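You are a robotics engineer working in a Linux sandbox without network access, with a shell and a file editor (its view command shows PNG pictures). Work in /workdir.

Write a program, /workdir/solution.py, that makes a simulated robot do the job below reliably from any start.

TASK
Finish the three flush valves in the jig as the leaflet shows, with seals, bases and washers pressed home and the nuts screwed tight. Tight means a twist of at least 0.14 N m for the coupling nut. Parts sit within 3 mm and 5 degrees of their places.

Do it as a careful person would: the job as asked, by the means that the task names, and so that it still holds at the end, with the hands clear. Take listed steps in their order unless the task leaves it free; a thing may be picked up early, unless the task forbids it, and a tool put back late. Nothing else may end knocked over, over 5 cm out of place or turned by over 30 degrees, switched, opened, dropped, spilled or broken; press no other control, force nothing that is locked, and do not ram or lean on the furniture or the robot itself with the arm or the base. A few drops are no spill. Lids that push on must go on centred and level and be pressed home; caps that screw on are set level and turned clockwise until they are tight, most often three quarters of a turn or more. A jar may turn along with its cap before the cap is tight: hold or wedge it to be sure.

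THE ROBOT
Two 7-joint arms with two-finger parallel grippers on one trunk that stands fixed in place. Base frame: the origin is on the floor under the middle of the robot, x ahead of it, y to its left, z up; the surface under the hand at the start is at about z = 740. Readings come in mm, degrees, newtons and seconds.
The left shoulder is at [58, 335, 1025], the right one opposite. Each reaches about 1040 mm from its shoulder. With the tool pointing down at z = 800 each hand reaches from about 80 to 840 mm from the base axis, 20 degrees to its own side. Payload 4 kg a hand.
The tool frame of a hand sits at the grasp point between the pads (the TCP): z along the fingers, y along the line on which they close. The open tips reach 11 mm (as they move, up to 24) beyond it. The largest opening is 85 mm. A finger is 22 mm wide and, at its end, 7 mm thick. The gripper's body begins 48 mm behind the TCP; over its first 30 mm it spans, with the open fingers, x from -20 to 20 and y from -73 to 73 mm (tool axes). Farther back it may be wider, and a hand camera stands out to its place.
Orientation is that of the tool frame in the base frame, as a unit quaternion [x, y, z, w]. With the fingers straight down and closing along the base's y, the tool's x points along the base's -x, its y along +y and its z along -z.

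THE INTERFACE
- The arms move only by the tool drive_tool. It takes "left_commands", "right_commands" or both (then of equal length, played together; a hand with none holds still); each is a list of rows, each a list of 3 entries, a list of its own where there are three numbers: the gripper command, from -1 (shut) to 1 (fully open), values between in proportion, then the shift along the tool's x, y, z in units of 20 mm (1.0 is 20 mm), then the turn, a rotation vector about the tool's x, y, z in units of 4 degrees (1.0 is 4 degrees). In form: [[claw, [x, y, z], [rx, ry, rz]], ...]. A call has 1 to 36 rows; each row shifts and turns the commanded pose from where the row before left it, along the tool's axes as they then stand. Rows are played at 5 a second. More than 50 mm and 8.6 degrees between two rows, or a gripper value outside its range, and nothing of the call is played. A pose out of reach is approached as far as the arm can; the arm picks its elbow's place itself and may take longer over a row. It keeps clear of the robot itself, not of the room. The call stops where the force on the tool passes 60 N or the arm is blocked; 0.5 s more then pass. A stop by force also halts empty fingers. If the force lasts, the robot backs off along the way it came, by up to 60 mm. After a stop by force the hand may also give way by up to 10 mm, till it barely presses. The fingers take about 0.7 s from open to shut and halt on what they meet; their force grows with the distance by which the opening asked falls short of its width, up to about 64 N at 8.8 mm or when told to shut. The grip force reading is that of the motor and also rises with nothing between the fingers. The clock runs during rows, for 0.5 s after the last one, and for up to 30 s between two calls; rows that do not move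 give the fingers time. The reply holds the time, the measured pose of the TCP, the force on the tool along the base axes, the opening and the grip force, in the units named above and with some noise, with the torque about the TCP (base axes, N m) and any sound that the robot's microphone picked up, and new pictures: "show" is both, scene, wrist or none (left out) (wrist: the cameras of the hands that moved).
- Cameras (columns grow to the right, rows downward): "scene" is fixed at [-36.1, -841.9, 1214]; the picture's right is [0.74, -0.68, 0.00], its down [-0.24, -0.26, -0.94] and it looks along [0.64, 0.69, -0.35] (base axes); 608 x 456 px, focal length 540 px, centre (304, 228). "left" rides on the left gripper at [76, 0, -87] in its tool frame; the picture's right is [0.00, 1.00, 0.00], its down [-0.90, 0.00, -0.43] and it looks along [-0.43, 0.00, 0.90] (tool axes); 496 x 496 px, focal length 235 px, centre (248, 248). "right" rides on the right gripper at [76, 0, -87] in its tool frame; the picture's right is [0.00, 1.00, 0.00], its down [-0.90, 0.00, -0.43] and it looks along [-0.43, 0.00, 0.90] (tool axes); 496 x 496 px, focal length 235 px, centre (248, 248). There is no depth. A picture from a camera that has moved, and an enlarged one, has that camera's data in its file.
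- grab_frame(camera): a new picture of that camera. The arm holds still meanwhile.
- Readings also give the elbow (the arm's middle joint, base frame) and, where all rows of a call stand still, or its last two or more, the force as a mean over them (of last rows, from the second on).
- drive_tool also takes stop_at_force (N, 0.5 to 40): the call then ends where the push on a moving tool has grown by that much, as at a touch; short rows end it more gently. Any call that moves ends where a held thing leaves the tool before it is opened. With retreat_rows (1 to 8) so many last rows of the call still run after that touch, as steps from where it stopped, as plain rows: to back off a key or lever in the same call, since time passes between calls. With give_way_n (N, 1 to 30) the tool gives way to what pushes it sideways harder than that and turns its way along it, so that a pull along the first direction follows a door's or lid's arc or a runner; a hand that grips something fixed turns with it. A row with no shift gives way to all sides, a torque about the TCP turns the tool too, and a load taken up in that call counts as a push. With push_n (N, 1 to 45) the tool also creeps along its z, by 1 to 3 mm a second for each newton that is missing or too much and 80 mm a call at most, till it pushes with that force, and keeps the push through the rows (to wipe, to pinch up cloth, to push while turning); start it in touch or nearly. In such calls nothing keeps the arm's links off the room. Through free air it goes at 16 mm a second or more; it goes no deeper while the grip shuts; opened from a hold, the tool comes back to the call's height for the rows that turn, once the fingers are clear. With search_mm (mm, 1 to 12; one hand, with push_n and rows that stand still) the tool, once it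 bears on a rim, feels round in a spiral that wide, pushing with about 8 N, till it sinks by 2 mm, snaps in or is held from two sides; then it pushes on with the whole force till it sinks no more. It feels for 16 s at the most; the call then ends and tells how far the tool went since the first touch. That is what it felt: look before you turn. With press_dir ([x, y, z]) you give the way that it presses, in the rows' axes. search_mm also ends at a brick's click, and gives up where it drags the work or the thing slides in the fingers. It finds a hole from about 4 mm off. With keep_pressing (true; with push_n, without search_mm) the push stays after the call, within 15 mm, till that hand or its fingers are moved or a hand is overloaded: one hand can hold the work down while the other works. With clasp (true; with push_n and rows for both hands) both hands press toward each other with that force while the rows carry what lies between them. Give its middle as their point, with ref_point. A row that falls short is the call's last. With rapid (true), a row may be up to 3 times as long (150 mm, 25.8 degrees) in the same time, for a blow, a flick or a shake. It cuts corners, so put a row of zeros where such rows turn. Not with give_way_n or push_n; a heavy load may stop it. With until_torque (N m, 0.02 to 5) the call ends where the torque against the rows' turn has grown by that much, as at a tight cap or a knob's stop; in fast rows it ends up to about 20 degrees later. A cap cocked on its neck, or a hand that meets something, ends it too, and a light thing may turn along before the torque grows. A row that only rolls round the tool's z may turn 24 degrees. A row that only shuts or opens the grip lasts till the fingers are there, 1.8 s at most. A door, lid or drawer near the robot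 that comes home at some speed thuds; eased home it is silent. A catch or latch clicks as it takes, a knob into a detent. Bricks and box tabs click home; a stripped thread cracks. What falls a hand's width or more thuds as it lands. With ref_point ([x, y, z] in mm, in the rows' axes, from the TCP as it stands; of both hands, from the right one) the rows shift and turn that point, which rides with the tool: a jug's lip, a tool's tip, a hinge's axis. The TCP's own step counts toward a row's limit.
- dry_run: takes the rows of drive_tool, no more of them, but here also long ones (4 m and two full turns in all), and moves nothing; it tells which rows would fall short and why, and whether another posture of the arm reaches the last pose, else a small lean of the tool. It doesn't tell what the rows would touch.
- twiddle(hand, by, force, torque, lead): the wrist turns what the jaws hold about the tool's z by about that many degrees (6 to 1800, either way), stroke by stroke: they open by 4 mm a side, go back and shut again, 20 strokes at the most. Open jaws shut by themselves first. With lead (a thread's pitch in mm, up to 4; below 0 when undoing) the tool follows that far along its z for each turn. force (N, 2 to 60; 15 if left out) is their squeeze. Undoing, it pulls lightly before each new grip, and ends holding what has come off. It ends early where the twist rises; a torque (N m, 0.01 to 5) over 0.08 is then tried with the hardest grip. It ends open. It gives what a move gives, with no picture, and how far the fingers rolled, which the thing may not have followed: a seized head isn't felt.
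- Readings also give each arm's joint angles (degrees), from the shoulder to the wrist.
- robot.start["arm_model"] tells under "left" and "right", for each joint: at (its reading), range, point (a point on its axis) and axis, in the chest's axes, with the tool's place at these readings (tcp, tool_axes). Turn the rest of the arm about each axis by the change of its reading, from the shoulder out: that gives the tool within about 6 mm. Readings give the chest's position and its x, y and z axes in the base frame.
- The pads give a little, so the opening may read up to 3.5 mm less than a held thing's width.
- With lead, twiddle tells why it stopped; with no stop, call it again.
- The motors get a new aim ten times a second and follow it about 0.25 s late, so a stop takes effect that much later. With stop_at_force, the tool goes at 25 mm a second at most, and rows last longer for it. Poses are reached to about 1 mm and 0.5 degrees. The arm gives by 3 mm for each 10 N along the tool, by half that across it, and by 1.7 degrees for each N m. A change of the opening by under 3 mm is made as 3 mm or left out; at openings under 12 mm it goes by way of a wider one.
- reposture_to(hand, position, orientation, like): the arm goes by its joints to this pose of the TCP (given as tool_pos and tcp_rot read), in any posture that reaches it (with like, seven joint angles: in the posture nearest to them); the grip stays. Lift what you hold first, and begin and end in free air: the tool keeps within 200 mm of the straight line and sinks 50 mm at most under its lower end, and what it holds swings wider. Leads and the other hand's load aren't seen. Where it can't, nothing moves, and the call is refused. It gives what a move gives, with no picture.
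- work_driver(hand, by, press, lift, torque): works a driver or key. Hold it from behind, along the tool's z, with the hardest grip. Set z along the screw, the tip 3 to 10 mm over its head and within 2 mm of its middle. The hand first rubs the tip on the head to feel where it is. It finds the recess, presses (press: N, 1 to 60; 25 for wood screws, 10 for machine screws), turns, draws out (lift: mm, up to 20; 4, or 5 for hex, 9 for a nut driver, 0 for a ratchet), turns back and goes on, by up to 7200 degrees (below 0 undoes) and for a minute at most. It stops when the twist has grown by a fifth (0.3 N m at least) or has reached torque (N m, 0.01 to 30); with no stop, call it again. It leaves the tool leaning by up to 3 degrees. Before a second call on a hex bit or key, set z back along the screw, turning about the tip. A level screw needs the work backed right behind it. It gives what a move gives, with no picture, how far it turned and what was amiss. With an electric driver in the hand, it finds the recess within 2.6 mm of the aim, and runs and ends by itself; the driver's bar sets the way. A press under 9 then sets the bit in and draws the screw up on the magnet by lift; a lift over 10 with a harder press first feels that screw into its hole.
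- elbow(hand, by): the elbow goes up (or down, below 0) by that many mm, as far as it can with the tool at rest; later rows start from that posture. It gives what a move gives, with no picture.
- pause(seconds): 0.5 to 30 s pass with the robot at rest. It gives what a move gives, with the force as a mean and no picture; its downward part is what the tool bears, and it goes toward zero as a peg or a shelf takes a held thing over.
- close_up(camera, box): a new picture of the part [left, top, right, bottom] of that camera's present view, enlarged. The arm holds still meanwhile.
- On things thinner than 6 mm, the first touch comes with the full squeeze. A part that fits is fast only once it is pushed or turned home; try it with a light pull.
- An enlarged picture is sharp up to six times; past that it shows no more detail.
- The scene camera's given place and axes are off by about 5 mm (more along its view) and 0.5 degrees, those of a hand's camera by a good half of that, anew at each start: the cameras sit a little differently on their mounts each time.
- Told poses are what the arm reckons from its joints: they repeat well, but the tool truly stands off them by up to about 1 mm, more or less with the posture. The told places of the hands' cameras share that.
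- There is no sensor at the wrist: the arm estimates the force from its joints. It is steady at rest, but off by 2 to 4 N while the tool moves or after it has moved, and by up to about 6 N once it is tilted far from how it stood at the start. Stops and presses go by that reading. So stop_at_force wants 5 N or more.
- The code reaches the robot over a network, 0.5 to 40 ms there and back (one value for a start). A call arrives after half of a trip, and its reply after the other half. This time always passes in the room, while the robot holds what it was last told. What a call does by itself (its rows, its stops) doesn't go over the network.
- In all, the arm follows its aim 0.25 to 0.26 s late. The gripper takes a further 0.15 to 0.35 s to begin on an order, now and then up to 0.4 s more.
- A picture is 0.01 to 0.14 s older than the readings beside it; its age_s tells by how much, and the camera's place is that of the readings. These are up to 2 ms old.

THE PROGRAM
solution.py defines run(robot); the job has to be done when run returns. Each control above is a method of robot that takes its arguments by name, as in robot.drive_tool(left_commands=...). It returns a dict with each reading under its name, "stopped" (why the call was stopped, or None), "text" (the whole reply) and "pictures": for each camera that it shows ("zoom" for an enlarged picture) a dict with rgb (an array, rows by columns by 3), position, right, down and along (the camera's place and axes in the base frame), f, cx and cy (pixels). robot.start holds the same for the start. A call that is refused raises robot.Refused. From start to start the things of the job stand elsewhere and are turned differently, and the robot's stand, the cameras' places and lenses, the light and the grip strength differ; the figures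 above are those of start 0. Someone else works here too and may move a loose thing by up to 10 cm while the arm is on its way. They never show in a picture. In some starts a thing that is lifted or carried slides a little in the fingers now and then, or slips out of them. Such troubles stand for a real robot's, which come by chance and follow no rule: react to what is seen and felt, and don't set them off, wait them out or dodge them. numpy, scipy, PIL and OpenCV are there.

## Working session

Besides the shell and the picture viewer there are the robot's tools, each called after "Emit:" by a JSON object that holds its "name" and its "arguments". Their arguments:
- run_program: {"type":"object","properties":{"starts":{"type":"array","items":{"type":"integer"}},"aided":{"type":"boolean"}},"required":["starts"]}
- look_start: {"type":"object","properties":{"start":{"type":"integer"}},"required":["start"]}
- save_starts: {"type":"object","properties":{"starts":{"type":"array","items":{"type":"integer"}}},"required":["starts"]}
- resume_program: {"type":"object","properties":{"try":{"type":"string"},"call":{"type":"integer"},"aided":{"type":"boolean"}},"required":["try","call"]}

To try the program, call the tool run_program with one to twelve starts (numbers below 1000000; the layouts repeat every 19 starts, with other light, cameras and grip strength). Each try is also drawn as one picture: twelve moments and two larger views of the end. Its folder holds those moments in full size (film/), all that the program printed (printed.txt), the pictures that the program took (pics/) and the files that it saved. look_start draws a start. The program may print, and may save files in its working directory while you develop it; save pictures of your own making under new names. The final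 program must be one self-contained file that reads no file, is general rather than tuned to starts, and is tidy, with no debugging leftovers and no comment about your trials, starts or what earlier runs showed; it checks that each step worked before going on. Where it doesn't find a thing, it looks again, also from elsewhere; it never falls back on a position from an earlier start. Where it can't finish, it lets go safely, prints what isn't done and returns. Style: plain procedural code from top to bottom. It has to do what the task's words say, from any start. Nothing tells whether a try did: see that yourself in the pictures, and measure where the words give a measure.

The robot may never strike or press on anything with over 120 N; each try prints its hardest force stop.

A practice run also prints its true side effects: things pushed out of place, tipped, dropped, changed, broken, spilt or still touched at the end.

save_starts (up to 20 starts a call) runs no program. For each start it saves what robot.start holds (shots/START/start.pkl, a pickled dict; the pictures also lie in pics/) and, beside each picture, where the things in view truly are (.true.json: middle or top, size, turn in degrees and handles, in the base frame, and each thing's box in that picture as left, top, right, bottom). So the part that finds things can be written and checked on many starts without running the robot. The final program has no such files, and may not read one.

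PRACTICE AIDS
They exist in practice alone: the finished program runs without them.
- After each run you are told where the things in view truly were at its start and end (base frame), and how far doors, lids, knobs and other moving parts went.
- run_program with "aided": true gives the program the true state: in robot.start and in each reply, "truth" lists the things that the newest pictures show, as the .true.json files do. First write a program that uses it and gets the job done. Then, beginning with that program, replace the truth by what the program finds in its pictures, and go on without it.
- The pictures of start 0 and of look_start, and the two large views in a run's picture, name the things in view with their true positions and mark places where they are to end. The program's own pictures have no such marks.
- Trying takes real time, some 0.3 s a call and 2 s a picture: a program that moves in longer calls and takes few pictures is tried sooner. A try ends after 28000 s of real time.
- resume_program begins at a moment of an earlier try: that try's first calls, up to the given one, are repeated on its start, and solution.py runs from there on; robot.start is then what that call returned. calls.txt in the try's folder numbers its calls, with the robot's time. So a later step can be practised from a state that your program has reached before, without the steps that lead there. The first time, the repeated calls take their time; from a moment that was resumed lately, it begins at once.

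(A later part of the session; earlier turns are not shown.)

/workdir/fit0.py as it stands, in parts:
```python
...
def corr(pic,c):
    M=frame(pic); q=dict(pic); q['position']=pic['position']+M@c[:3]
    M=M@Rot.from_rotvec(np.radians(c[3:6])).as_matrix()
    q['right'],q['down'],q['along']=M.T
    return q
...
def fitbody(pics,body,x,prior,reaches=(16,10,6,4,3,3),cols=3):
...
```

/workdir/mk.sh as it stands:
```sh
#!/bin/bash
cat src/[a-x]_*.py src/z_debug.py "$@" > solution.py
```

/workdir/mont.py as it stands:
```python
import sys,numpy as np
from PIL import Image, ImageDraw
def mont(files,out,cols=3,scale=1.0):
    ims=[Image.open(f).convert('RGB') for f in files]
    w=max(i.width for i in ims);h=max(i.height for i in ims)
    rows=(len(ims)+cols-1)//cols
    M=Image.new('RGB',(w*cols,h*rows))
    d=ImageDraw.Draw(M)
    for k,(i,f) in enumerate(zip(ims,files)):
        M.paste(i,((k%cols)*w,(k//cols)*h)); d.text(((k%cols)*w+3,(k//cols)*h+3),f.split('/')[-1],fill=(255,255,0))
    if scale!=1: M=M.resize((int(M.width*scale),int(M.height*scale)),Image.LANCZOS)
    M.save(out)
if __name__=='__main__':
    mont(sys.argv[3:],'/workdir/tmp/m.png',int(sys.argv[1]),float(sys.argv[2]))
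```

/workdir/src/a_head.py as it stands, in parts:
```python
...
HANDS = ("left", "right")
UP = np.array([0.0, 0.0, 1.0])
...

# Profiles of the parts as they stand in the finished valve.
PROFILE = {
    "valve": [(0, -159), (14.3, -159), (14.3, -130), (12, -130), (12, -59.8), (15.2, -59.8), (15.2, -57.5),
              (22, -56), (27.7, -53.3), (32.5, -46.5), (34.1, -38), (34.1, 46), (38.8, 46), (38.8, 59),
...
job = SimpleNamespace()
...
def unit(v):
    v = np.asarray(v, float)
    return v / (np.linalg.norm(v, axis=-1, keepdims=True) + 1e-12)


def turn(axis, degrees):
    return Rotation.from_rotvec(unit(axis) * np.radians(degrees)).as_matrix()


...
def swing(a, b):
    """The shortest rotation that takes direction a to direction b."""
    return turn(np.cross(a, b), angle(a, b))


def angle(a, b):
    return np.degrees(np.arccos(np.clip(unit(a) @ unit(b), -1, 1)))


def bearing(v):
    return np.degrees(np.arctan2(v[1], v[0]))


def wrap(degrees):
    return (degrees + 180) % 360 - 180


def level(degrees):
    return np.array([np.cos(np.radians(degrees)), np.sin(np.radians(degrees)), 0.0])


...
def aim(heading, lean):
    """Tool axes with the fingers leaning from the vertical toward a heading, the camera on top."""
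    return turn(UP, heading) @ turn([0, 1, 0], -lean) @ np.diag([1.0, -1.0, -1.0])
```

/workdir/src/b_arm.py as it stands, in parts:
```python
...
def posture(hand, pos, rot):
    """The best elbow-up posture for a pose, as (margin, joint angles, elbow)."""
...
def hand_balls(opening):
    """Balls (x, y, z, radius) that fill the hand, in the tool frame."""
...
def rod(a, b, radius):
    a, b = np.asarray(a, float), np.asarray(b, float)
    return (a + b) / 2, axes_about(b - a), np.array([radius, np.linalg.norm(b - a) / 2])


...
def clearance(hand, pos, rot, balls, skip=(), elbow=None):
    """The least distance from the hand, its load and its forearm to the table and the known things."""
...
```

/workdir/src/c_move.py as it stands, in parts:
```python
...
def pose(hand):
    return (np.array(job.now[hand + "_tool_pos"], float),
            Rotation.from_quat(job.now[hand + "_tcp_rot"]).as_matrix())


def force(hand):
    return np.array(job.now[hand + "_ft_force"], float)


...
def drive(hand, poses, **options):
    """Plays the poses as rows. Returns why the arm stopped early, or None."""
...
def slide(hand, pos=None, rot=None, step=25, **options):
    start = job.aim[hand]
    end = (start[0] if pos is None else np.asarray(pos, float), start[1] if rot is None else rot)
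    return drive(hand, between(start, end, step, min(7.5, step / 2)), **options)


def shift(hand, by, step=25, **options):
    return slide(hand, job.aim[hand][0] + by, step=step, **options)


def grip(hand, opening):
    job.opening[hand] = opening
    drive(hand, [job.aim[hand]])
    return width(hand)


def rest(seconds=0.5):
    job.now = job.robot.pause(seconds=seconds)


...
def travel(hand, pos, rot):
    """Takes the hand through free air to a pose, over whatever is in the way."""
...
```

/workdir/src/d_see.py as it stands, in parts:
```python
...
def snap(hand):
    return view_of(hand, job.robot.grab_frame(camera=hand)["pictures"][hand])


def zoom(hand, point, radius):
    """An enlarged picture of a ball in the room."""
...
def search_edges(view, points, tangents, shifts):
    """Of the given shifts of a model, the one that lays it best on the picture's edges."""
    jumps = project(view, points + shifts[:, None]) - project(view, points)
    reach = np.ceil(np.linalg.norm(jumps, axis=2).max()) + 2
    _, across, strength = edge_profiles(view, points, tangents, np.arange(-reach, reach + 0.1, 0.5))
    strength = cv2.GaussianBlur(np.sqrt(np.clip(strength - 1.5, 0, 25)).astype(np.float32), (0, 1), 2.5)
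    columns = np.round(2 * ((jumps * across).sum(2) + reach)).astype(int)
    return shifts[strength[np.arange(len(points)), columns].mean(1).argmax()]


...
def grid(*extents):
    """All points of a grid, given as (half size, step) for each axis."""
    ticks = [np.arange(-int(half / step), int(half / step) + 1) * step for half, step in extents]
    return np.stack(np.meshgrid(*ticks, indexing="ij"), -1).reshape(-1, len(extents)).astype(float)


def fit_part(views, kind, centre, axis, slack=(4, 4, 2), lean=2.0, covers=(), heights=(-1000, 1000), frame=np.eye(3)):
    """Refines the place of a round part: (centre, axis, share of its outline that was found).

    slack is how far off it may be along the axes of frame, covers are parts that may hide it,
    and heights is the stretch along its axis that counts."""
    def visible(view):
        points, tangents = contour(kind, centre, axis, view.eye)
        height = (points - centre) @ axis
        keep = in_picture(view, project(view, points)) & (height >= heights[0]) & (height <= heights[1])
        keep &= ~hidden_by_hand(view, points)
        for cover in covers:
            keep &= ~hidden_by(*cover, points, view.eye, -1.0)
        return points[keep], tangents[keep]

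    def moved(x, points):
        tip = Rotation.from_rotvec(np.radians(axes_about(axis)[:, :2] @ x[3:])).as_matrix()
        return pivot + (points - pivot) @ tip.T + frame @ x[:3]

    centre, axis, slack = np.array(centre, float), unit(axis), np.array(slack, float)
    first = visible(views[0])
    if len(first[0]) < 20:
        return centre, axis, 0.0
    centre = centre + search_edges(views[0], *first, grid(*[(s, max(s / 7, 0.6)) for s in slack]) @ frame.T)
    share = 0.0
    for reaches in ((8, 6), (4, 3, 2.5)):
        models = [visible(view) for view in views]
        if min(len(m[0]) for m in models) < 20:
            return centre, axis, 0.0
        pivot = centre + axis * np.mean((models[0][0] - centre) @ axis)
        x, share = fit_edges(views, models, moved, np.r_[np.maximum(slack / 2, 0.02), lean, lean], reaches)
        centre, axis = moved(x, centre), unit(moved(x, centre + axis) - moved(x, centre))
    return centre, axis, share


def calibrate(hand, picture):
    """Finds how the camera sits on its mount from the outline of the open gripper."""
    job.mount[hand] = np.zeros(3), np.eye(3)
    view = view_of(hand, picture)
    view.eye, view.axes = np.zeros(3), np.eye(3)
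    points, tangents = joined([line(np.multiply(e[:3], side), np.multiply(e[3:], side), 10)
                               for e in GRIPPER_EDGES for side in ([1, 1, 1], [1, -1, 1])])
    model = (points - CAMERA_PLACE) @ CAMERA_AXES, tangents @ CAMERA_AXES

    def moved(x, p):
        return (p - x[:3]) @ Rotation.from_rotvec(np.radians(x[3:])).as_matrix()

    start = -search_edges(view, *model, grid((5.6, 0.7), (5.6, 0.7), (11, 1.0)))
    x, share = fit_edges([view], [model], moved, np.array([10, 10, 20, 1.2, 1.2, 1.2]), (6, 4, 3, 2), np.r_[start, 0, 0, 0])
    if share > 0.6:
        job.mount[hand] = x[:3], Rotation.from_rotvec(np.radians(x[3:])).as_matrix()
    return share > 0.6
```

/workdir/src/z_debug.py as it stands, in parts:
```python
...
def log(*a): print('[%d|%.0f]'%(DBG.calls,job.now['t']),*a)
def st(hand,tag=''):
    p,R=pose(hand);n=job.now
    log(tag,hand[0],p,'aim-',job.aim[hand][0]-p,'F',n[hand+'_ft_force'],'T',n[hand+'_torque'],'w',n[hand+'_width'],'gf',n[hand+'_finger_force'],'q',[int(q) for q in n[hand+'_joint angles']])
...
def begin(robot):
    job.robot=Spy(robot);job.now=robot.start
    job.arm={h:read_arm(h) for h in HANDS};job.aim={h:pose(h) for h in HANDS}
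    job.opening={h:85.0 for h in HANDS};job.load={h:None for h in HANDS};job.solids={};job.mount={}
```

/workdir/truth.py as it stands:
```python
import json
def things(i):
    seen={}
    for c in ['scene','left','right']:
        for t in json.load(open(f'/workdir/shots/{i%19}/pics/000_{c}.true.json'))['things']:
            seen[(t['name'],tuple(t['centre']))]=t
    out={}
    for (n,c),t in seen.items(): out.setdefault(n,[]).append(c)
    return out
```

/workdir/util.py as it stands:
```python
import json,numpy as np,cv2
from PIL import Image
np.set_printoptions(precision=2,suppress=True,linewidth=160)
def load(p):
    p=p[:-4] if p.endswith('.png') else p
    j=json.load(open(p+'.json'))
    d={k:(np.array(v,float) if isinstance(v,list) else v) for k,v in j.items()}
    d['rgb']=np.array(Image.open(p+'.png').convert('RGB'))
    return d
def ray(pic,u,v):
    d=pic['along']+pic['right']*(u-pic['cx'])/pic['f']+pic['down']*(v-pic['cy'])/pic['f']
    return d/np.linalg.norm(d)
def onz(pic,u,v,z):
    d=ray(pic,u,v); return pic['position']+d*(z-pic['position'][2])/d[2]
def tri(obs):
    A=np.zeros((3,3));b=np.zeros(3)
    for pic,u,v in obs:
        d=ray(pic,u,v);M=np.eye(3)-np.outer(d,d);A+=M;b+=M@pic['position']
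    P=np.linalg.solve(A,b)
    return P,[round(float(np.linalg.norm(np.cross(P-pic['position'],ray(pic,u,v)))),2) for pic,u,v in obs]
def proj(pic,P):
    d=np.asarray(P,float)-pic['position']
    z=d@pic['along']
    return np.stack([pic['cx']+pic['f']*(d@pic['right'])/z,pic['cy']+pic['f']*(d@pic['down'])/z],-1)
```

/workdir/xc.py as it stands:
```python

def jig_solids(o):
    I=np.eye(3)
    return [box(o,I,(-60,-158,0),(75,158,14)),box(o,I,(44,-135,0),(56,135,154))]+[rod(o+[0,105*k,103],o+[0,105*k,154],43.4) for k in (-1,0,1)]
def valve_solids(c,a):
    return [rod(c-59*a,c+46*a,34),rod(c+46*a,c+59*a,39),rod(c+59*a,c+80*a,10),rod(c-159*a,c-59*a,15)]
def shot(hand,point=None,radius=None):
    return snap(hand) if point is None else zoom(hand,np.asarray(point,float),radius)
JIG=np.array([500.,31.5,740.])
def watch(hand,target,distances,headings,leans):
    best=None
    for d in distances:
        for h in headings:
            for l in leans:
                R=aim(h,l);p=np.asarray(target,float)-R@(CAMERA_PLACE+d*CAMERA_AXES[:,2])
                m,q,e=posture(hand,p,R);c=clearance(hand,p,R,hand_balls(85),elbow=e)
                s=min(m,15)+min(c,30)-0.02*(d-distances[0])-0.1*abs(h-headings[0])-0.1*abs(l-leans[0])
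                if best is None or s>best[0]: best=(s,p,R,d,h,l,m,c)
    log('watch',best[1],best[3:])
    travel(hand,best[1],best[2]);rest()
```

View /workdir/tmp/m.png

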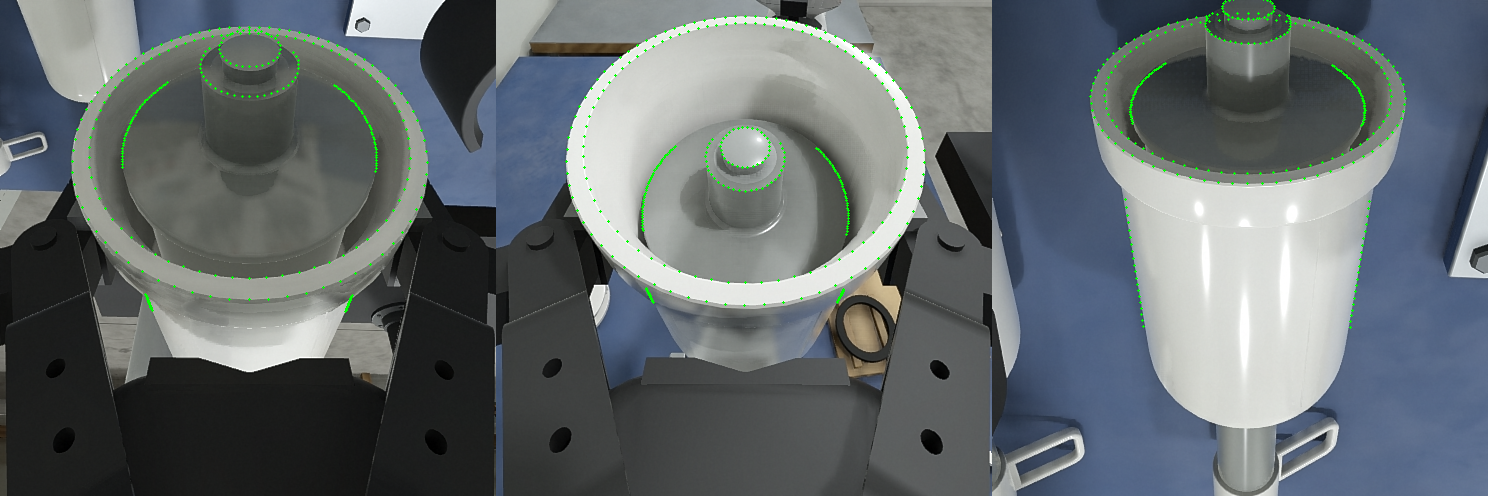

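```bash
cd /workdir; cat > c8.py <<'E'
from fit0 import *
m=np.array([-.2,-.4,1.2,0,-.2,-.1])
pics=[corr(load('runs/'+n),m) for n in ('010_start1/pics/008_zoom','005_start1/pics/011_zoom','005_start1/pics/012_zoom','005_start1/pics/013_zoom','005_start1/pics/016_zoom','010_start1/pics/011_left')]
def body(x):
    c=x[:3];a=x[3:6]/np.linalg.norm(x[3:6])
    r1,r2,hc,rc,r3,r4,r5,h6,rs,r7=x[6:16]
    prof=[(0,-159),(14.3,-159),(14.3,-130),(rs,-130),(rs,h6),(r7,h6),(r7,-57.5),(r5,-56),(r4,-53.3),(r3,-46.5),(r1,-38),(r2,hc),(rc,hc),(rc,59),(35.4,59),(34,57.6),(34,50),(32,48),(32,20),(29.6,20),(29.6,53.6),(10,53.6),(10,75.7),(6,75.7),(6,79.6),(0,79.6)]
    return prof,c,a
x=fitbody(pics,body,[472.6,264,775.6,57.1,2.9,3.4,33.5,34.6,46,38.8,32.2,27.7,22,-59.8,12,15.2],[3]*16,reaches=(8,6,4,3,3))
print(x)
E
python c8.py
```

```text
res 0.20665229449046285
[473.63 264.15 776.18  57.08   2.88   3.66  33.47  34.6   46.08  38.48  32.37  27.48  23.08 -59.65  12.    15.21]
```

View /workdir/tmp/m.png

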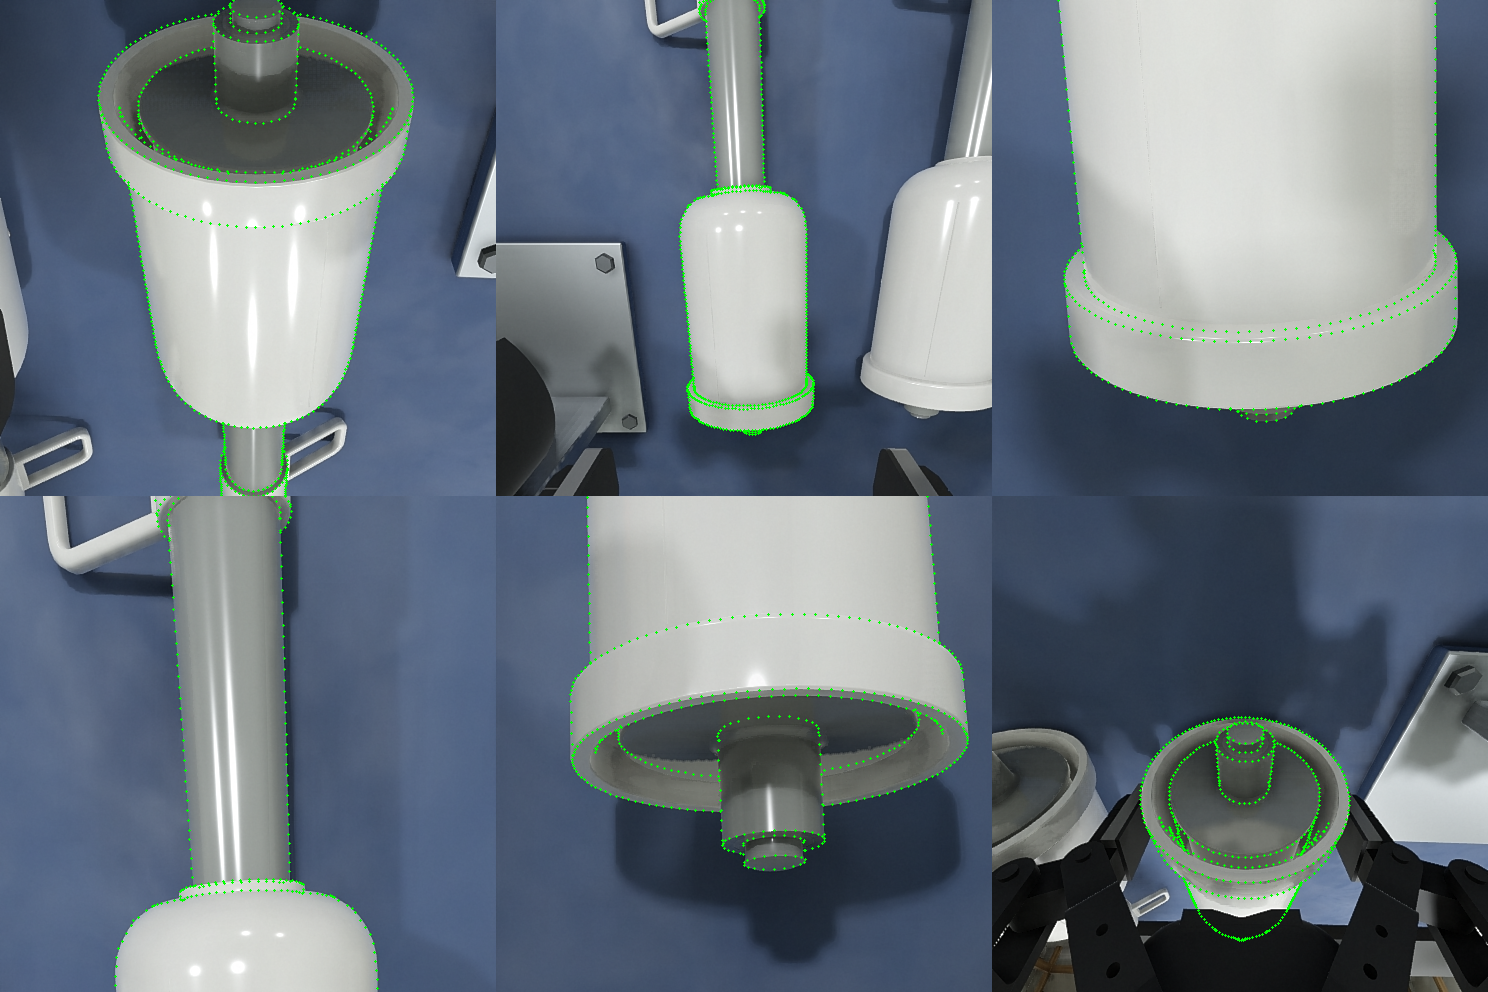

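```bash
cd /workdir; python - <<'E'
import re
s=open('src/a_head.py').read()
a=s.index('    "valve": [');b=s.index('    "seal"')
s=s[:a]+'''    "valve": valve_profile(0),
    "hanging valve": valve_profile(32),
'''+s[b:]
s=s.replace('''# Profiles of the parts''','''
def valve_profile(drop):
    """The valve with its stem slid down by drop."""
    cap = [(0, -159), (14.3, -159), (14.3, -130), (12, -130)]
    body = [(12, -59.7), (15.2, -59.7), (15.2, -57.5), (23, -56), (27.5, -53.3), (32.3, -46.5), (33.5, -38), (34.6, 46),
            (38.6, 46), (38.6, 59), (35.4, 59), (34, 57.6), (32, 0), (29.6, 0)]
    post = [(29.6, 53.6), (10, 53.6), (10, 75.7), (6, 75.7), (6, 79.6), (0, 79.6)]
    return [(r, h - drop) for r, h in cap] + body + [(r, h - drop) for r, h in post]


# Profiles of the parts''')
open('src/a_head.py','w').write(s)
s=open('src/d_see.py').read()
s=s.replace('''"""Of the given shifts of a model, the one that lays it best on the picture's edges."""''','''"""Of the given shifts of a model, the one that lays it best on the picture's edges: (merit, shift)."""''')
s=s.replace('''    return shifts[strength[np.arange(len(points)), columns].mean(1).argmax()]''','''    merit = strength[np.arange(len(points)), columns].mean(1)
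    return merit.max(), shifts[merit.argmax()]''')
s=s.replace('''start = -search_edges(view, *model, grid((5.6, 0.7), (5.6, 0.7), (11, 1.0)))''','''start = -search_edges(view, *model, grid((5.6, 0.7), (5.6, 0.7), (11, 1.0)))[1]''')
s=s.replace('''def fit_part(views, kind, centre, axis, slack=(4, 4, 2), lean=2.0, covers=(), heights=(-1000, 1000), frame=np.eye(3)):''','''def fit_part(views, kind, centre, axis, slack=(4, 4, 2), lean=2.0, covers=(), heights=(-1000, 1000),
             frame=np.eye(3), tip=0):''')
s=s.replace('''    slack is how far off it may be along the axes of frame, covers are parts that may hide it,
    and heights is the stretch along its axis that counts."""''','''    slack is how far off it may be along the axes of frame and tip how far it may be tipped about
    the frame's y, covers are parts that may hide it, and heights is the stretch of it that counts."""''')
s=s.replace('''    first = visible(views[0])
    if len(first[0]) < 20:
        return centre, axis, 0.0
    centre = centre + search_edges(views[0], *first, grid(*[(s, max(s / 7, 0.6)) for s in slack]) @ frame.T)
    share = 0.0
''','''    first = visible(views[0])
    if len(first[0]) < 20:
        return centre, axis, 0.0
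    height = np.mean((first[0] - centre) @ axis)
    shifts = grid(*[(s, max(s / 7, 0.6)) for s in slack]) @ frame.T
    pivot, upright, guesses = centre + axis * height, axis, []
    for degrees in grid((tip, 2.0))[:, 0]:
        axis = turn(frame[:, 1], degrees) @ upright
        centre = pivot - axis * height
        merit, best = search_edges(views[0], *visible(views[0]), shifts)
        guesses.append((merit, centre + best, axis))
    _, centre, axis = max(guesses, key=lambda guess: guess[0])
''')
open('src/d_see.py','w').write(s)
E
cat >> xc.py <<'E'
def in_hand(hand,kind,cl,al,radius=60,at=0,**k):
    p,R=pose(hand)
    c,a,s=fit_part([zoom(hand,p+R@(cl+at*al),radius)],kind,p+R@cl,R@al,frame=R,**k)
    cl2,al2=R.T@(c-p),R.T@a
    log('in hand',kind,cl2,np.degrees(al2),'change',cl2-cl,angle(al,al2))
    return cl2,al2,s
def put_pose(R,cl,al,centre,axis=UP):
    R=swing(R@al,axis)@R
    return centre-R@cl,R
MOUNT1={'left':(np.array([-.2,-.4,1.2]),turn([0,-.2,-.1],.22)),'right':(np.array([-1.5,-1.5,3.1]),turn([1,1,0],.14))}
def resume(robot):
    import pickle
    s0=pickle.loads(S0)
    class Rb:
        def __getattr__(s,n): return getattr(robot,n)
    r=Rb();r.start=dict(robot.start);r.start['arm_model']=s0
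    r.start['pictures']={h:dict(rgb=np.zeros((496,496,3)),f=235.,cx=248.,cy=248.) for h in HANDS}
    print(list(robot.start))
    begin(r);job.mount=dict(MOUNT1)
    job.solids['jig']=jig_solids(JIG)
E
python - <<'E'
import pickle
s=pickle.load(open('/workdir/shots/1/start.pkl','rb'))
print({k:(v['f'],v['cx']) for k,v in s['pictures'].items()})
import json
m=json.loads(json.dumps(s['arm_model'],default=lambda o:o.tolist()))
open('/workdir/xc.py','a').write('S0=%r\n'%pickle.dumps(m,0))
E
cat > x2.py <<'E'
def run(robot):
    resume(robot);job.opening['left']=55
    cup=JIG+[0,-105,0]
    cl,al=np.array([-32,.5,9.4]),unit([.966,0,-.259])
    cl,al,s=in_hand('left','hanging valve',cl,al,at=45,slack=(8,1,8),tip=10,heights=(0,100))
    R=job.aim['left'][1]
    slide('left',*put_pose(R,cl,al,cup+[0,0,360]),step=10);rest()
    cl,al,s=in_hand('left','hanging valve',cl,al,at=45,slack=(2,1,2),tip=2,heights=(0,100))
    p,R=pose('left');log('valve',p+R@cl,np.degrees(R@al))
    zoom('right',cup+[0,0,150],90)
    for z in (330,300,270,240,210,190,180,170,160):
        why=slide('left',*put_pose(R,cl,al,cup+[0,0,z]),step=5,stop_at_force=10);st('left',str(z)+str(why))
        if z in (300,240,190): zoom('right',cup+[0,0,110],130)
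        if why: break
    zoom('right',cup+[0,0,110],130)
    cl,al,s=in_hand('left','valve',cl,al,at=45,slack=(4,1,4),tip=4,heights=(0,100))
    p,R=pose('left');log('valve',p+R@cl,np.degrees(R@al))
    grip('left',85);st('left')
    cl,al,s=in_hand('left','valve',cl,al,at=45,slack=(4,1,4),tip=4,heights=(0,100))
    p,R=pose('left');log('valve',p+R@cl,np.degrees(R@al))
    zoom('right',cup+[0,0,40],60)
E
./mk.sh xc.py x2.py
```

```text
{'scene': (626.4, 304.0), 'right': (235.2, 248.0), 'left': (235.2, 248.0)}
```

Emit:
{"name": "resume_program", "arguments": {"try": "010_start1", "call": 19}}

```text
start 1: the program ran to its end; ended at 48 s after 22 calls; force stops 0; side effects: none; picture: runs/011_start1/film.png
truly, at the start (base frame, mm): unsealed flush valve middle [449.0, 485.0, 776.0], turned -91.0 degrees; unsealed flush valve middle [461.0, 374.0, 776.0], turned -88.0 degrees; unsealed flush valve middle [473.0, 263.0, 776.0], turned -85.0 degrees; orange seal middle [279.0, -176.0, 761.0], turned -83.0 degrees; valve base middle [634.0, 9.0, 782.0], turned -26.0 degrees; rubber washer middle [369.0, -166.0, 759.0], turned -83.0 degrees; coupling nut middle [289.0, -40.0, 750.0], turned 162.0 degrees; orange seal middle [292.0, -284.0, 761.0], turned -83.0 degrees; valve base middle [682.0, -338.0, 782.0], turned 102.0 degrees; rubber washer middle [381.0, -273.0, 759.0], turned -83.0 degrees; coupling nut middle [579.0, -310.0, 750.0], turned -123.0 degrees; orange seal middle [304.0, -391.0, 761.0], turned -83.0 degrees; valve base middle [694.0, -191.0, 782.0], turned 158.0 degrees; rubber washer middle [394.0, -381.0, 759.0], turned -83.0 degrees; coupling nut middle [498.0, -433.0, 750.0], turned -76.0 degrees; unsealed valve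 stem middle [461.0, 262.0, 775.0], slid to -0.0 (shut 0.0, open -32.0)
truly, at the end (base frame, mm): unsealed flush valve middle [449.0, 485.0, 776.0], turned -91.0 degrees; unsealed flush valve middle [461.0, 375.0, 776.0], turned -88.0 degrees; unsealed flush valve middle [500.0, -75.0, 909.0], turned -148.0 degrees; orange seal middle [279.0, -176.0, 761.0], turned -83.0 degrees; valve base middle [634.0, 9.0, 782.0], turned -26.0 degrees; rubber washer middle [369.0, -166.0, 759.0], turned -83.0 degrees; coupling nut middle [289.0, -40.0, 750.0], turned 162.0 degrees; orange seal middle [292.0, -284.0, 761.0], turned -83.0 degrees; valve base middle [682.0, -338.0, 782.0], turned 102.0 degrees; rubber washer middle [381.0, -273.0, 759.0], turned -83.0 degrees; coupling nut middle [579.0, -310.0, 750.0], turned -123.0 degrees; orange seal middle [304.0, -391.0, 761.0], turned -83.0 degrees; valve base middle [694.0, -191.0, 782.0], turned 158.0 degrees; rubber washer middle [394.0, -381.0, 759.0], turned -83.0 degrees; coupling nut middle [498.0, -433.0, 750.0], turned -76.0 degrees; unsealed valve stem middle [500.0, -75.0, 897.0], slid to -0.1 (shut 0.0, open -32.0)
truly, parts that move: unsealed valve stem slides from 0 (shut) to -32 (open) mm: -0 at the start, -32 to -0 on the way, -0.1 at the end
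|33] in hand hanging valve [-26.6  -0.   11.1] [ 54.   -0.  -19.2] change [-0.3 -0.1  0.1] 0.10147465027759905
[4|33] valve [ 500.1  -73.2 1099.8] [-0.1 -0.1 57.3]
[6|34] 330None l [ 499.9  -71.9 1098.4] aim- [ 0.1 -0.1  0.4] F [0.7, -2.2, 1.1] T [-0.11, -0.07, 0.04] w 68.0 gf 48.9 q [-9, 34, -36, 97, -68, 50, 118]
[7|36] 300None l [ 499.9  -72.6 1068.7] aim- [0.1 0.6 0.1] F [-2.8, 0.4, 2.8] T [0.04, -0.15, 0.6] w 68.0 gf 49.0 q [-9, 37, -36, 99, -69, 48, 123]
[9|38] 270None l [ 499.9  -72.2 1038.6] aim- [0.1 0.2 0.2] F [-0.3, 0.2, 2.1] T [-0.09, -0.05, 0.1] w 68.0 gf 49.3 q [-9, 40, -37, 101, -71, 46, 129]
[10|40] 240None l [ 499.9  -72.5 1009.1] aim- [ 0.1  0.5 -0.3] F [-1.9, -0.1, 1.5] T [-0.26, 0.04, 0.35] w 68.0 gf 48.9 q [-9, 44, -37, 102, -73, 44, 134]
[12|41] 210None l [499.3 -72.3 978.9] aim- [ 0.7  0.3 -0.1] F [-2.2, -1.2, 2.1] T [0.0, 0.12, 0.51] w 68.0 gf 48.1 q [-9, 47, -37, 103, -75, 42, 139]
[13|43] 190None l [499.6 -72.6 958.8] aim- [ 0.4  0.6 -0. ] F [0.4, 1.0, 1.7] T [-0.3, 0.09, 0.07] w 68.0 gf 48.5 q [-9, 50, -37, 104, -75, 41, 142]
[15|44] 180None l [499.7 -72.8 948.5] aim- [0.3 0.8 0.3] F [-0.7, -1.5, 2.2] T [-0.22, -0.01, 0.26] w 68.0 gf 48.8 q [-9, 51, -37, 104, -76, 40, 144]
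[16|44] 170None l [499.9 -72.9 938.9] aim- [ 0.1  0.9 -0.1] F [1.0, -1.0, 2.5] T [-0.16, 0.07, -0.08] w 68.0 gf 48.8 q [-9, 53, -37, 104, -76, 40, 145]
   [17] drive_tool >> stopped in row 2 (left hand): the force on the tool changed by as much as was asked; the commanded pose now lies on the row's line, as far along as the tool got
[17|46] 160stopped in row 2 (left hand): the force on the tool changed by as much as was asked; the commanded pose now lies on the row's line, as far along as the tool got l [500.2 -73.5 938. ] aim- [0. 0. 0.] F [-0.3, -0.5, 3.4] T [-0.2, -0.02, 0.11] w 68.0 gf 48.7 q [-9, 53, -37, 104, -76, 40, 146]
[19|46] fit valve [499.8 -74.3 909.5] moved [-0.3  0.6  0.3] axis [ 0.2 -0.9 57.3] share 0.67 o3
[19|46] in hand valve [-26.5   0.3  10.4] [ 54.2  -0.  -18.6] change [ 0.1  0.3 -0.6] 0.571313604530647
[19|46] valve [499.8 -74.3 909.5] [ 0.2 -0.9 57.3]
[20|47]  l [499.5 -72.  938.1] aim- [0. 0. 0.] F [-1.7, 0.0, 3.2] T [-0.15, -0.01, 0.25] w 85.1 gf 0.0 q [-9, 53, -37, 104, -76, 40, 146]
[21|47] fit valve [500.  -74.  909.3] moved [ 0.9 -1.1 -0.3] axis [ 0.2 -1.  57.3] share 0.68 o4
[21|47] in hand valve [-26.4  -0.5  11.6] [ 54.3  -0.  -18.4] change [ 0.1 -0.9  1.2] 0.24635451573231815
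[21|47] valve [500.  -74.  909.3] [ 0.2 -1.  57.3]
```

```bash
cd /workdir; head -12 runs/011_start1/printed.txt | cut -c1-400; ls runs/011_start1/pics | grep png; tail -25 runs/011_start1/calls.txt | tr '\n' ';'; python mont.py 4 0.7 runs/011_start1/o00[1-4]*.jpg $(ls runs/011_start1/pics/*zoom.png | sed -n '3,7p;10p')
```

```text
['stopped', 'text', 't', 'left_tool_pos', 'left_tcp_rot', 'left_ft_force', 'left_mean force', 'left_torque', 'left_width', 'left_finger_force', 'left_joint angles', 'left_elbow', 'right_tool_pos', 'right_tcp_rot', 'right_ft_force', 'right_mean force', 'right_torque', 'right_width', 'right_finger_force', 'right_joint angles', 'right_elbow', 'chest position', 'chest axes', 'pictures', 'arm_model']
[1|30] fit hanging valve [ 499.7  -76.8 1121. ] moved [ 0.4 -3.   5.1] axis [ 0.1  4.6 57.1] share 0.80 o1
[1|30] in hand hanging valve [-26.3   0.1  11. ] [ 54.   -0.1 -19.1] change [ 5.7 -0.4  1.6] 4.42571918143851
[4|33] fit hanging valve [ 500.1  -73.2 1099.8] moved [ 0.1 -0.  -0.3] axis [-0.1 -0.1 57.3] share 0.78 o2
[4|33] in hand hanging valve [-26.6  -0.   11.1] [ 54.   -0.  -19.2] change [-0.3 -0.1  0.1] 0.10147465027759905
[4|33] valve [ 500.1  -73.2 1099.8] [-0.1 -0.1 57.3]
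[6|34] 330None l [ 499.9  -71.9 1098.4] aim- [ 0.1 -0.1  0.4] F [0.7, -2.2, 1.1] T [-0.11, -0.07, 0.04] w 68.0 gf 48.9 q [-9, 34, -36, 97, -68, 50, 118]
[7|36] 300None l [ 499.9  -72.6 1068.7] aim- [0.1 0.6 0.1] F [-2.8, 0.4, 2.8] T [0.04, -0.15, 0.6] w 68.0 gf 49.0 q [-9, 37, -36, 99, -69, 48, 123]
[9|38] 270None l [ 499.9  -72.2 1038.6] aim- [0.1 0.2 0.2] F [-0.3, 0.2, 2.1] T [-0.09, -0.05, 0.1] w 68.0 gf 49.3 q [-9, 40, -37, 101, -71, 46, 129]
[10|40] 240None l [ 499.9  -72.5 1009.1] aim- [ 0.1  0.5 -0.3] F [-1.9, -0.1, 1.5] T [-0.26, 0.04, 0.35] w 68.0 gf 48.9 q [-9, 44, -37, 102, -73, 44, 134]
[12|41] 210None l [499.3 -72.3 978.9] aim- [ 0.7  0.3 -0.1] F [-2.2, -1.2, 2.1] T [0.0, 0.12, 0.51] w 68.0 gf 48.1 q [-9, 47, -37, 103, -75, 42, 139]
[13|43] 190None l [499.6 -72.6 958.8] aim- [ 0.4  0.6 -0. ] F [0.4, 1.0, 1.7] T [-0.3, 0.09, 0.07] w 68.0 gf 48.5 q [-9, 50, -37, 104, -75, 41, 142]
026_zoom.png
029_zoom.png
030_zoom.png
034_zoom.png
038_zoom.png
041_zoom.png
046_zoom.png
047_zoom.png
049_zoom.png
050_zoom.png
17 23.9 s drive_tool;18 28.0 s drive_tool;19 29.5 s pause;20 29.5 s close_up;21 31.6 s drive_tool;22 32.6 s pause;23 32.6 s close_up;24 32.8 s close_up;25 34.5 s drive_tool;26 36.2 s drive_tool;27 36.2 s close_up;28 38.0 s drive_tool;29 39.7 s drive_tool;30 39.7 s close_up;31 41.4 s drive_tool;32 42.7 s drive_tool;33 42.7 s close_up;34 43.6 s drive_tool;35 44.5 s drive_tool;36 45.6 s drive_tool;37 45.6 s close_up;38 45.6 s close_up;39 47.2 s drive_tool;40 47.2 s close_up;41 47.6 s close_up;
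```

View /workdir/tmp/m.png

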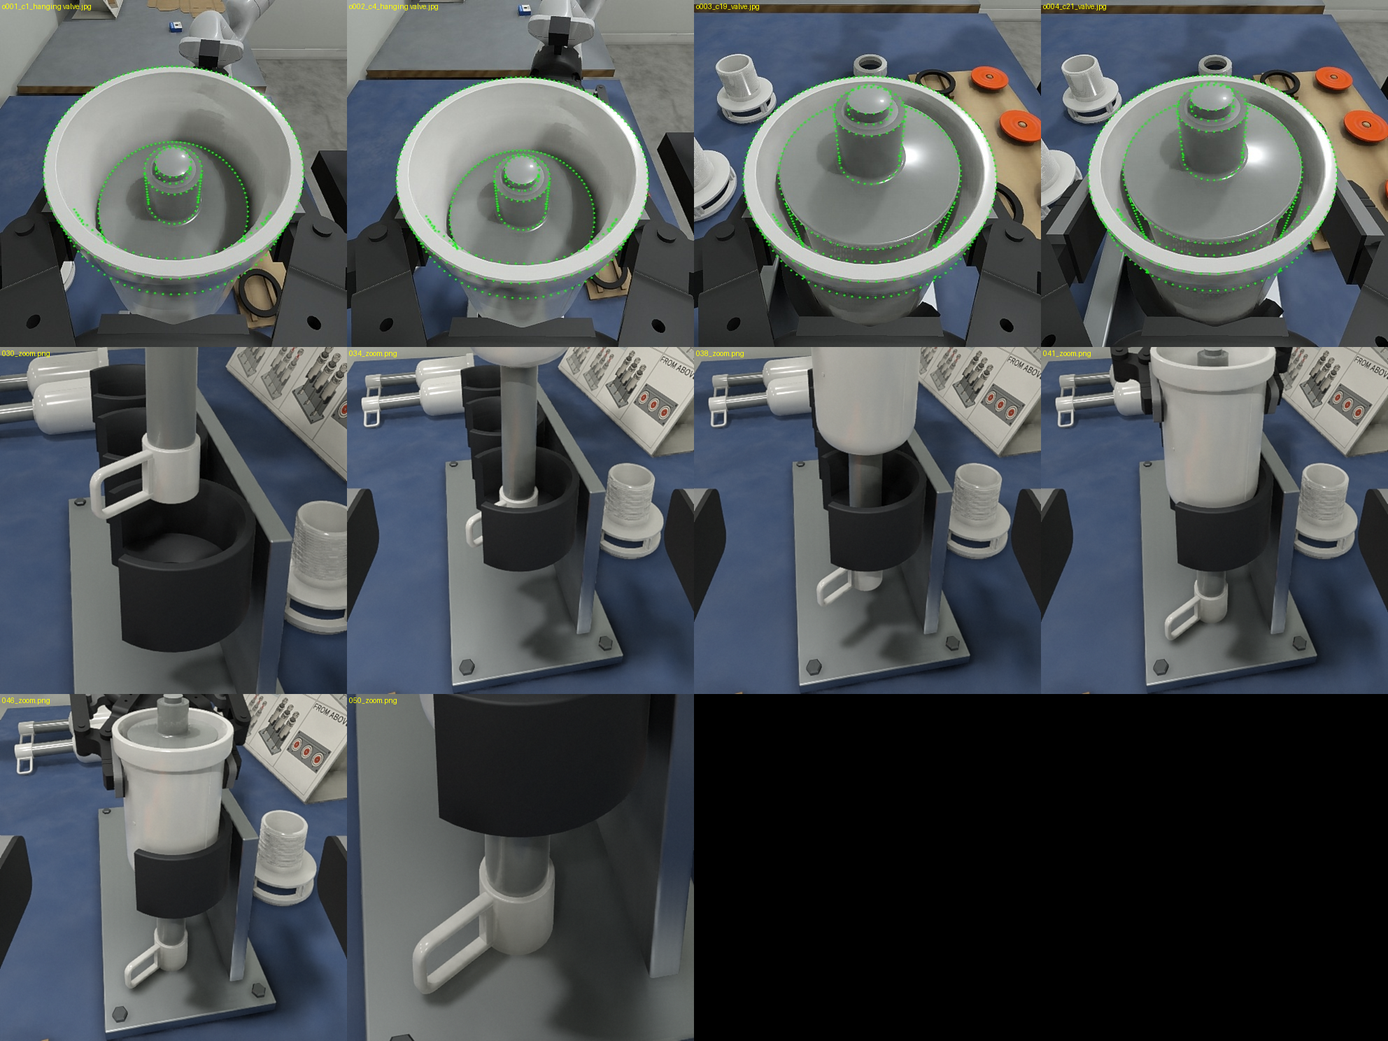

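```bash
cd /workdir; cat > off.py <<'E'
import pickle,glob,types
src=''.join(open(f).read() for f in sorted(glob.glob('/workdir/src/[a-z]_*.py')))
exec(src,globals())
def fake(i):
    r=types.SimpleNamespace(start=pickle.load(open(f'/workdir/shots/{i}/start.pkl','rb')),Refused=Exception)
    begin(r);return r
E
cat > t2.py <<'E'
exec(open('off.py').read())
import truth
fake(1)
jigs=sorted({(max(v[0] for v in truth.things(i)['unsealed flush valve'])+27,min(v[1] for v in truth.things(i)['unsealed flush valve'])-232) for i in range(19)})
print(jigs)
for jx,jy in jigs:
  for k in (-1,0,1):
    out=[]
    for hand in HANDS:
      for z in (1000,1090):
        p=np.array([jx,jy+105*k,z])
        row=[]
        for l in (0,10,20,30,40):
            f=bearing(p-job.arm[hand].shoulder)
            row.append(int(max(posture(hand,p,aim(f+d,l))[0] for d in (-20,0,20))))
        out.append(row)
    print((jx,jy+105*k),*out)
E
python t2.py
```

```text
[(500.0, -69.0), (500.0, -19.0), (500.0, 31.0), (500.0, 131.0), (550.0, -69.0), (550.0, -19.0), (550.0, 31.0), (550.0, 131.0), (600.0, -19.0), (600.0, 31.0), (600.0, 81.0), (650.0, 31.0), (650.0, 81.0)]
(500.0, -174.0) [0, 33, 51, 52, 40] [-17, 10, 37, 54, 51] [44, 50, 40, 31, 21] [29, 43, 52, 42, 33]
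(500.0, -69.0) [31, 48, 60, 47, 38] [13, 33, 50, 60, 48] [40, 55, 48, 38, 28] [25, 40, 55, 49, 39]
(500.0, 36.0) [39, 54, 51, 40, 31] [23, 39, 55, 52, 41] [34, 50, 58, 46, 38] [17, 35, 52, 59, 48]
(500.0, -124.0) [24, 44, 59, 49, 39] [-10, 27, 47, 59, 50] [43, 54, 43, 34, 24] [27, 42, 55, 45, 35]
(500.0, -19.0) [35, 52, 57, 45, 36] [19, 36, 53, 58, 46] [38, 53, 53, 42, 33] [22, 38, 54, 54, 43]
(500.0, 86.0) [41, 56, 46, 36, 26] [26, 41, 56, 48, 37] [29, 47, 60, 47, 38] [10, 31, 49, 60, 49]
(500.0, -74.0) [30, 48, 60, 47, 38] [12, 32, 50, 60, 48] [41, 56, 48, 37, 28] [25, 40, 55, 49, 39]
(500.0, 31.0) [39, 54, 51, 41, 31] [23, 39, 55, 52, 42] [34, 51, 58, 46, 38] [18, 35, 52, 59, 48]
(500.0, 136.0) [43, 52, 42, 32, 23] [28, 42, 54, 44, 34] [20, 42, 58, 50, 39] [-12, 24, 45, 58, 50]
(500.0, 26.0) [38, 54, 52, 41, 32] [23, 39, 54, 53, 42] [34, 51, 58, 45, 37] [18, 36, 52, 59, 48]
(500.0, 131.0) [43, 53, 42, 33, 23] [28, 42, 55, 44, 34] [22, 43, 59, 49, 39] [-11, 26, 46, 59, 50]
(500.0, 236.0) [46, 47, 37, 27, 18] [30, 44, 49, 39, 30] [-18, 7, 36, 51, 43] [-25, -15, 17, 41, 54]
(550.0, -174.0) [-15, 18, 41, 55, 42] [-22, -13, 24, 46, 53] [40, 55, 48, 38, 29] [25, 40, 55, 50, 39]
(550.0, -69.0) [24, 44, 59, 49, 39] [-10, 27, 47, 59, 49] [36, 52, 56, 45, 35] [20, 37, 53, 57, 46]
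(550.0, 36.0) [34, 51, 58, 45, 38] [18, 35, 52, 59, 48] [28, 46, 60, 48, 38] [8, 30, 49, 60, 49]
(550.0, -124.0) [2, 33, 52, 52, 40] [-16, 11, 37, 55, 51] [38, 54, 52, 41, 31] [23, 39, 54, 53, 42]
(550.0, -19.0) [30, 48, 60, 47, 38] [11, 32, 50, 60, 49] [33, 50, 59, 46, 38] [16, 34, 51, 59, 48]
(550.0, 86.0) [37, 53, 54, 44, 34] [21, 38, 54, 55, 44] [19, 41, 58, 50, 39] [-12, 23, 44, 57, 50]
(550.0, -74.0) [23, 43, 59, 49, 39] [-11, 27, 47, 59, 50] [36, 52, 56, 45, 35] [20, 37, 53, 56, 45]
(550.0, 31.0) [34, 50, 58, 46, 38] [17, 35, 52, 59, 48] [28, 47, 60, 48, 38] [9, 31, 49, 60, 49]
(550.0, 136.0) [39, 55, 50, 40, 30] [24, 39, 55, 51, 41] [-10, 30, 49, 52, 41] [-18, 3, 34, 52, 52]
(550.0, 26.0) [33, 50, 58, 46, 38] [17, 35, 52, 59, 48] [29, 47, 60, 47, 38] [10, 31, 49, 60, 49]
(550.0, 131.0) [39, 54, 51, 40, 30] [24, 39, 55, 52, 41] [-10, 31, 50, 52, 40] [-17, 6, 35, 53, 51]
(550.0, 236.0) [42, 56, 45, 35, 26] [27, 41, 56, 47, 36] [-24, -13, 23, 45, 45] [-31, -21, -10, 30, 48]
(600.0, -124.0) [-15, 16, 41, 54, 42] [-23, -13, 23, 45, 53] [33, 50, 58, 46, 38] [16, 35, 52, 59, 48]
(600.0, -19.0) [20, 42, 58, 50, 39] [-12, 24, 45, 58, 50] [25, 45, 60, 48, 39] [0, 29, 48, 59, 49]
(600.0, 86.0) [31, 49, 59, 46, 38] [14, 33, 51, 60, 48] [-11, 27, 47, 53, 41] [-19, -3, 32, 51, 52]
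(600.0, -74.0) [-9, 31, 50, 52, 40] [-17, 6, 35, 53, 51] [30, 48, 60, 47, 38] [12, 32, 50, 60, 49]
(600.0, 31.0) [27, 46, 60, 48, 38] [7, 30, 49, 60, 49] [15, 39, 56, 50, 39] [-13, 20, 42, 57, 50]
(600.0, 136.0) [34, 51, 58, 46, 38] [17, 35, 52, 59, 48] [-17, 10, 37, 52, 43] [-25, -15, 19, 42, 54]
(600.0, -24.0) [19, 41, 58, 50, 39] [-12, 23, 44, 57, 50] [26, 45, 60, 48, 39] [2, 29, 48, 59, 49]
(600.0, 81.0) [31, 48, 59, 47, 38] [13, 33, 51, 60, 48] [-11, 29, 48, 53, 41] [-18, 0, 33, 52, 52]
(600.0, 186.0) [36, 52, 56, 45, 35] [20, 37, 53, 57, 46] [-23, -13, 24, 46, 45] [-31, -21, -10, 31, 48]
(650.0, -74.0) [-17, 10, 38, 52, 43] [-24, -15, 19, 42, 54] [19, 41, 58, 50, 39] [-12, 23, 44, 57, 50]
(650.0, 31.0) [9, 36, 54, 51, 40] [-15, 16, 40, 57, 51] [-13, 23, 44, 54, 41] [-21, -11, 28, 48, 52]
(650.0, 136.0) [26, 45, 59, 48, 38] [5, 29, 48, 60, 49] [-24, -14, 22, 44, 46] [-31, -21, -11, 29, 48]
(650.0, -24.0) [-12, 26, 46, 53, 41] [-20, -10, 31, 50, 52] [4, 34, 52, 51, 40] [-16, 12, 38, 55, 51]
(650.0, 81.0) [22, 43, 59, 49, 39] [-11, 26, 46, 59, 50] [-18, 5, 35, 50, 43] [-26, -16, 16, 40, 53]
(650.0, 186.0) [29, 47, 60, 47, 38] [10, 31, 50, 60, 49] [-30, -20, -3, 33, 46] [-37, -27, -17, 14, 39]
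```

```bash
cd /workdir; cat >> xc.py <<'E'
def about(hand,centre,deg,step=5,**k):
    p,R=job.aim[hand];n=int(np.ceil(abs(deg)/step))
    return drive(hand,[(centre+turn(UP,deg*t/n)@(p-centre),turn(UP,deg*t/n)@R) for t in range(1,n+1)],**k)
def choose(hand,point,local,headings,leans,opening,skip=()):
    best=None
    for h in headings:
        for l in leans:
            R=aim(h,l);p=point-R@local
            m,q,e=posture(hand,p,R);m2=posture(hand,p+[0,0,80],R)[0];c=clearance(hand,p,R,hand_balls(opening),skip=skip,elbow=e)
            s=min(m,m2,20)+2*min(c,15)-0.02*abs(wrap(h-headings[0]))-0.3*abs(l-leans[0])
            if best is None or s>best[0]: best=(s,p,R,h,l,m,c)
    log('choose',best[1],best[3:])
    return best[1],best[2]
E
cat > x3.py <<'E'
def run(robot):
    resume(robot)
    cup=JIG+[0,-105.5,0]
    about('left',cup,32);grip('left',64);st('left');about('left',cup,-32);st('left');grip('left',85)
    shift('left',-job.aim['left'][1][:,2]*60+[0,0,20])
    job.solids['v']=valve_solids(cup+[0,0,169],UP)
    job.solids['things']=[rod([x,y,740],[x,y,823],39) for x,y in((634,9),(682,-338),(694,-191))]
    watch('left',cup+[0,0,250],[200,240],[-90,-70,-110],[90,80,70,60])
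    zoom('left',cup+[0,0,40],70)
    c=np.array([304,-391,759.]);loc=np.array([-2,0,12.5])
    p,R=choose('right',c+[0,0,1.5],loc,list(range(0,360,15)),[25],75,skip=['table'])
    job.opening['right']=75
    travel('right',p+[0,0,45],R);rest()
    c,a,s=fit_part([zoom('right',c,45)],'seal',c,UP,slack=(4,4,1),lean=.5)
    p=c+[0,0,1.5]-R@loc
    slide('right',p+[0,0,15],R);slide('right',p,R,step=5,stop_at_force=8);st('right')
    zoom('right',c,45)
    grip('right',55);st('right')
    p,R=pose('right');cl,al=R.T@(c-p),R.T@a
    cl,al,s=in_hand('right','seal',cl,al,45,slack=(3,1,3),tip=4)
    shift('right',[0,0,15],step=5);st('right');shift('right',[0,0,50]);st('right')
    cl,al,s=in_hand('right','seal',cl,al,45,slack=(3,1,3),tip=10)
    top=cup+[0,0,169+79.6]
    p,R=choose('right',top+[0,0,30],cl,[30,15,45,0],[25],58)
    travel('right',p-level(bearing(np.cross(UP,R[:,1])))*55,R);rest()
    cl,al,s=in_hand('right','seal',cl,al,45,slack=(3,1,3),tip=10)
    p,R=pose('right')
    snap('right')
    c,a,s=fit_part([zoom('right',top-[0,0,15],50)],'valve',cup+[0,0,169],UP,slack=(3,3,1),lean=1,heights=(40,100),covers=[('seal',p+R@cl,R@al)])
    top=c+79.6*a;log('top',top)
    slide('right',*put_pose(R,cl,al,top+[0,0,15],a));slide('right',*put_pose(R,cl,al,top+[0,0,3],a),step=5);rest();st('right')
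    zoom('right',top,20);zoom('left',top,40)
    for i in range(14):
        shift('right',[0,0,-1]);rest();st('right')
        if i in (5,9): zoom('left',top,40)
        if force('right')[2]>30: break
    zoom('right',top,45);zoom('left',top,40)
    grip('right',75);shift('right',[0,0,40]);rest()
    zoom('right',top,45);zoom('left',top,40)
E
./mk.sh xc.py x3.py
```

```text
(no output)
```

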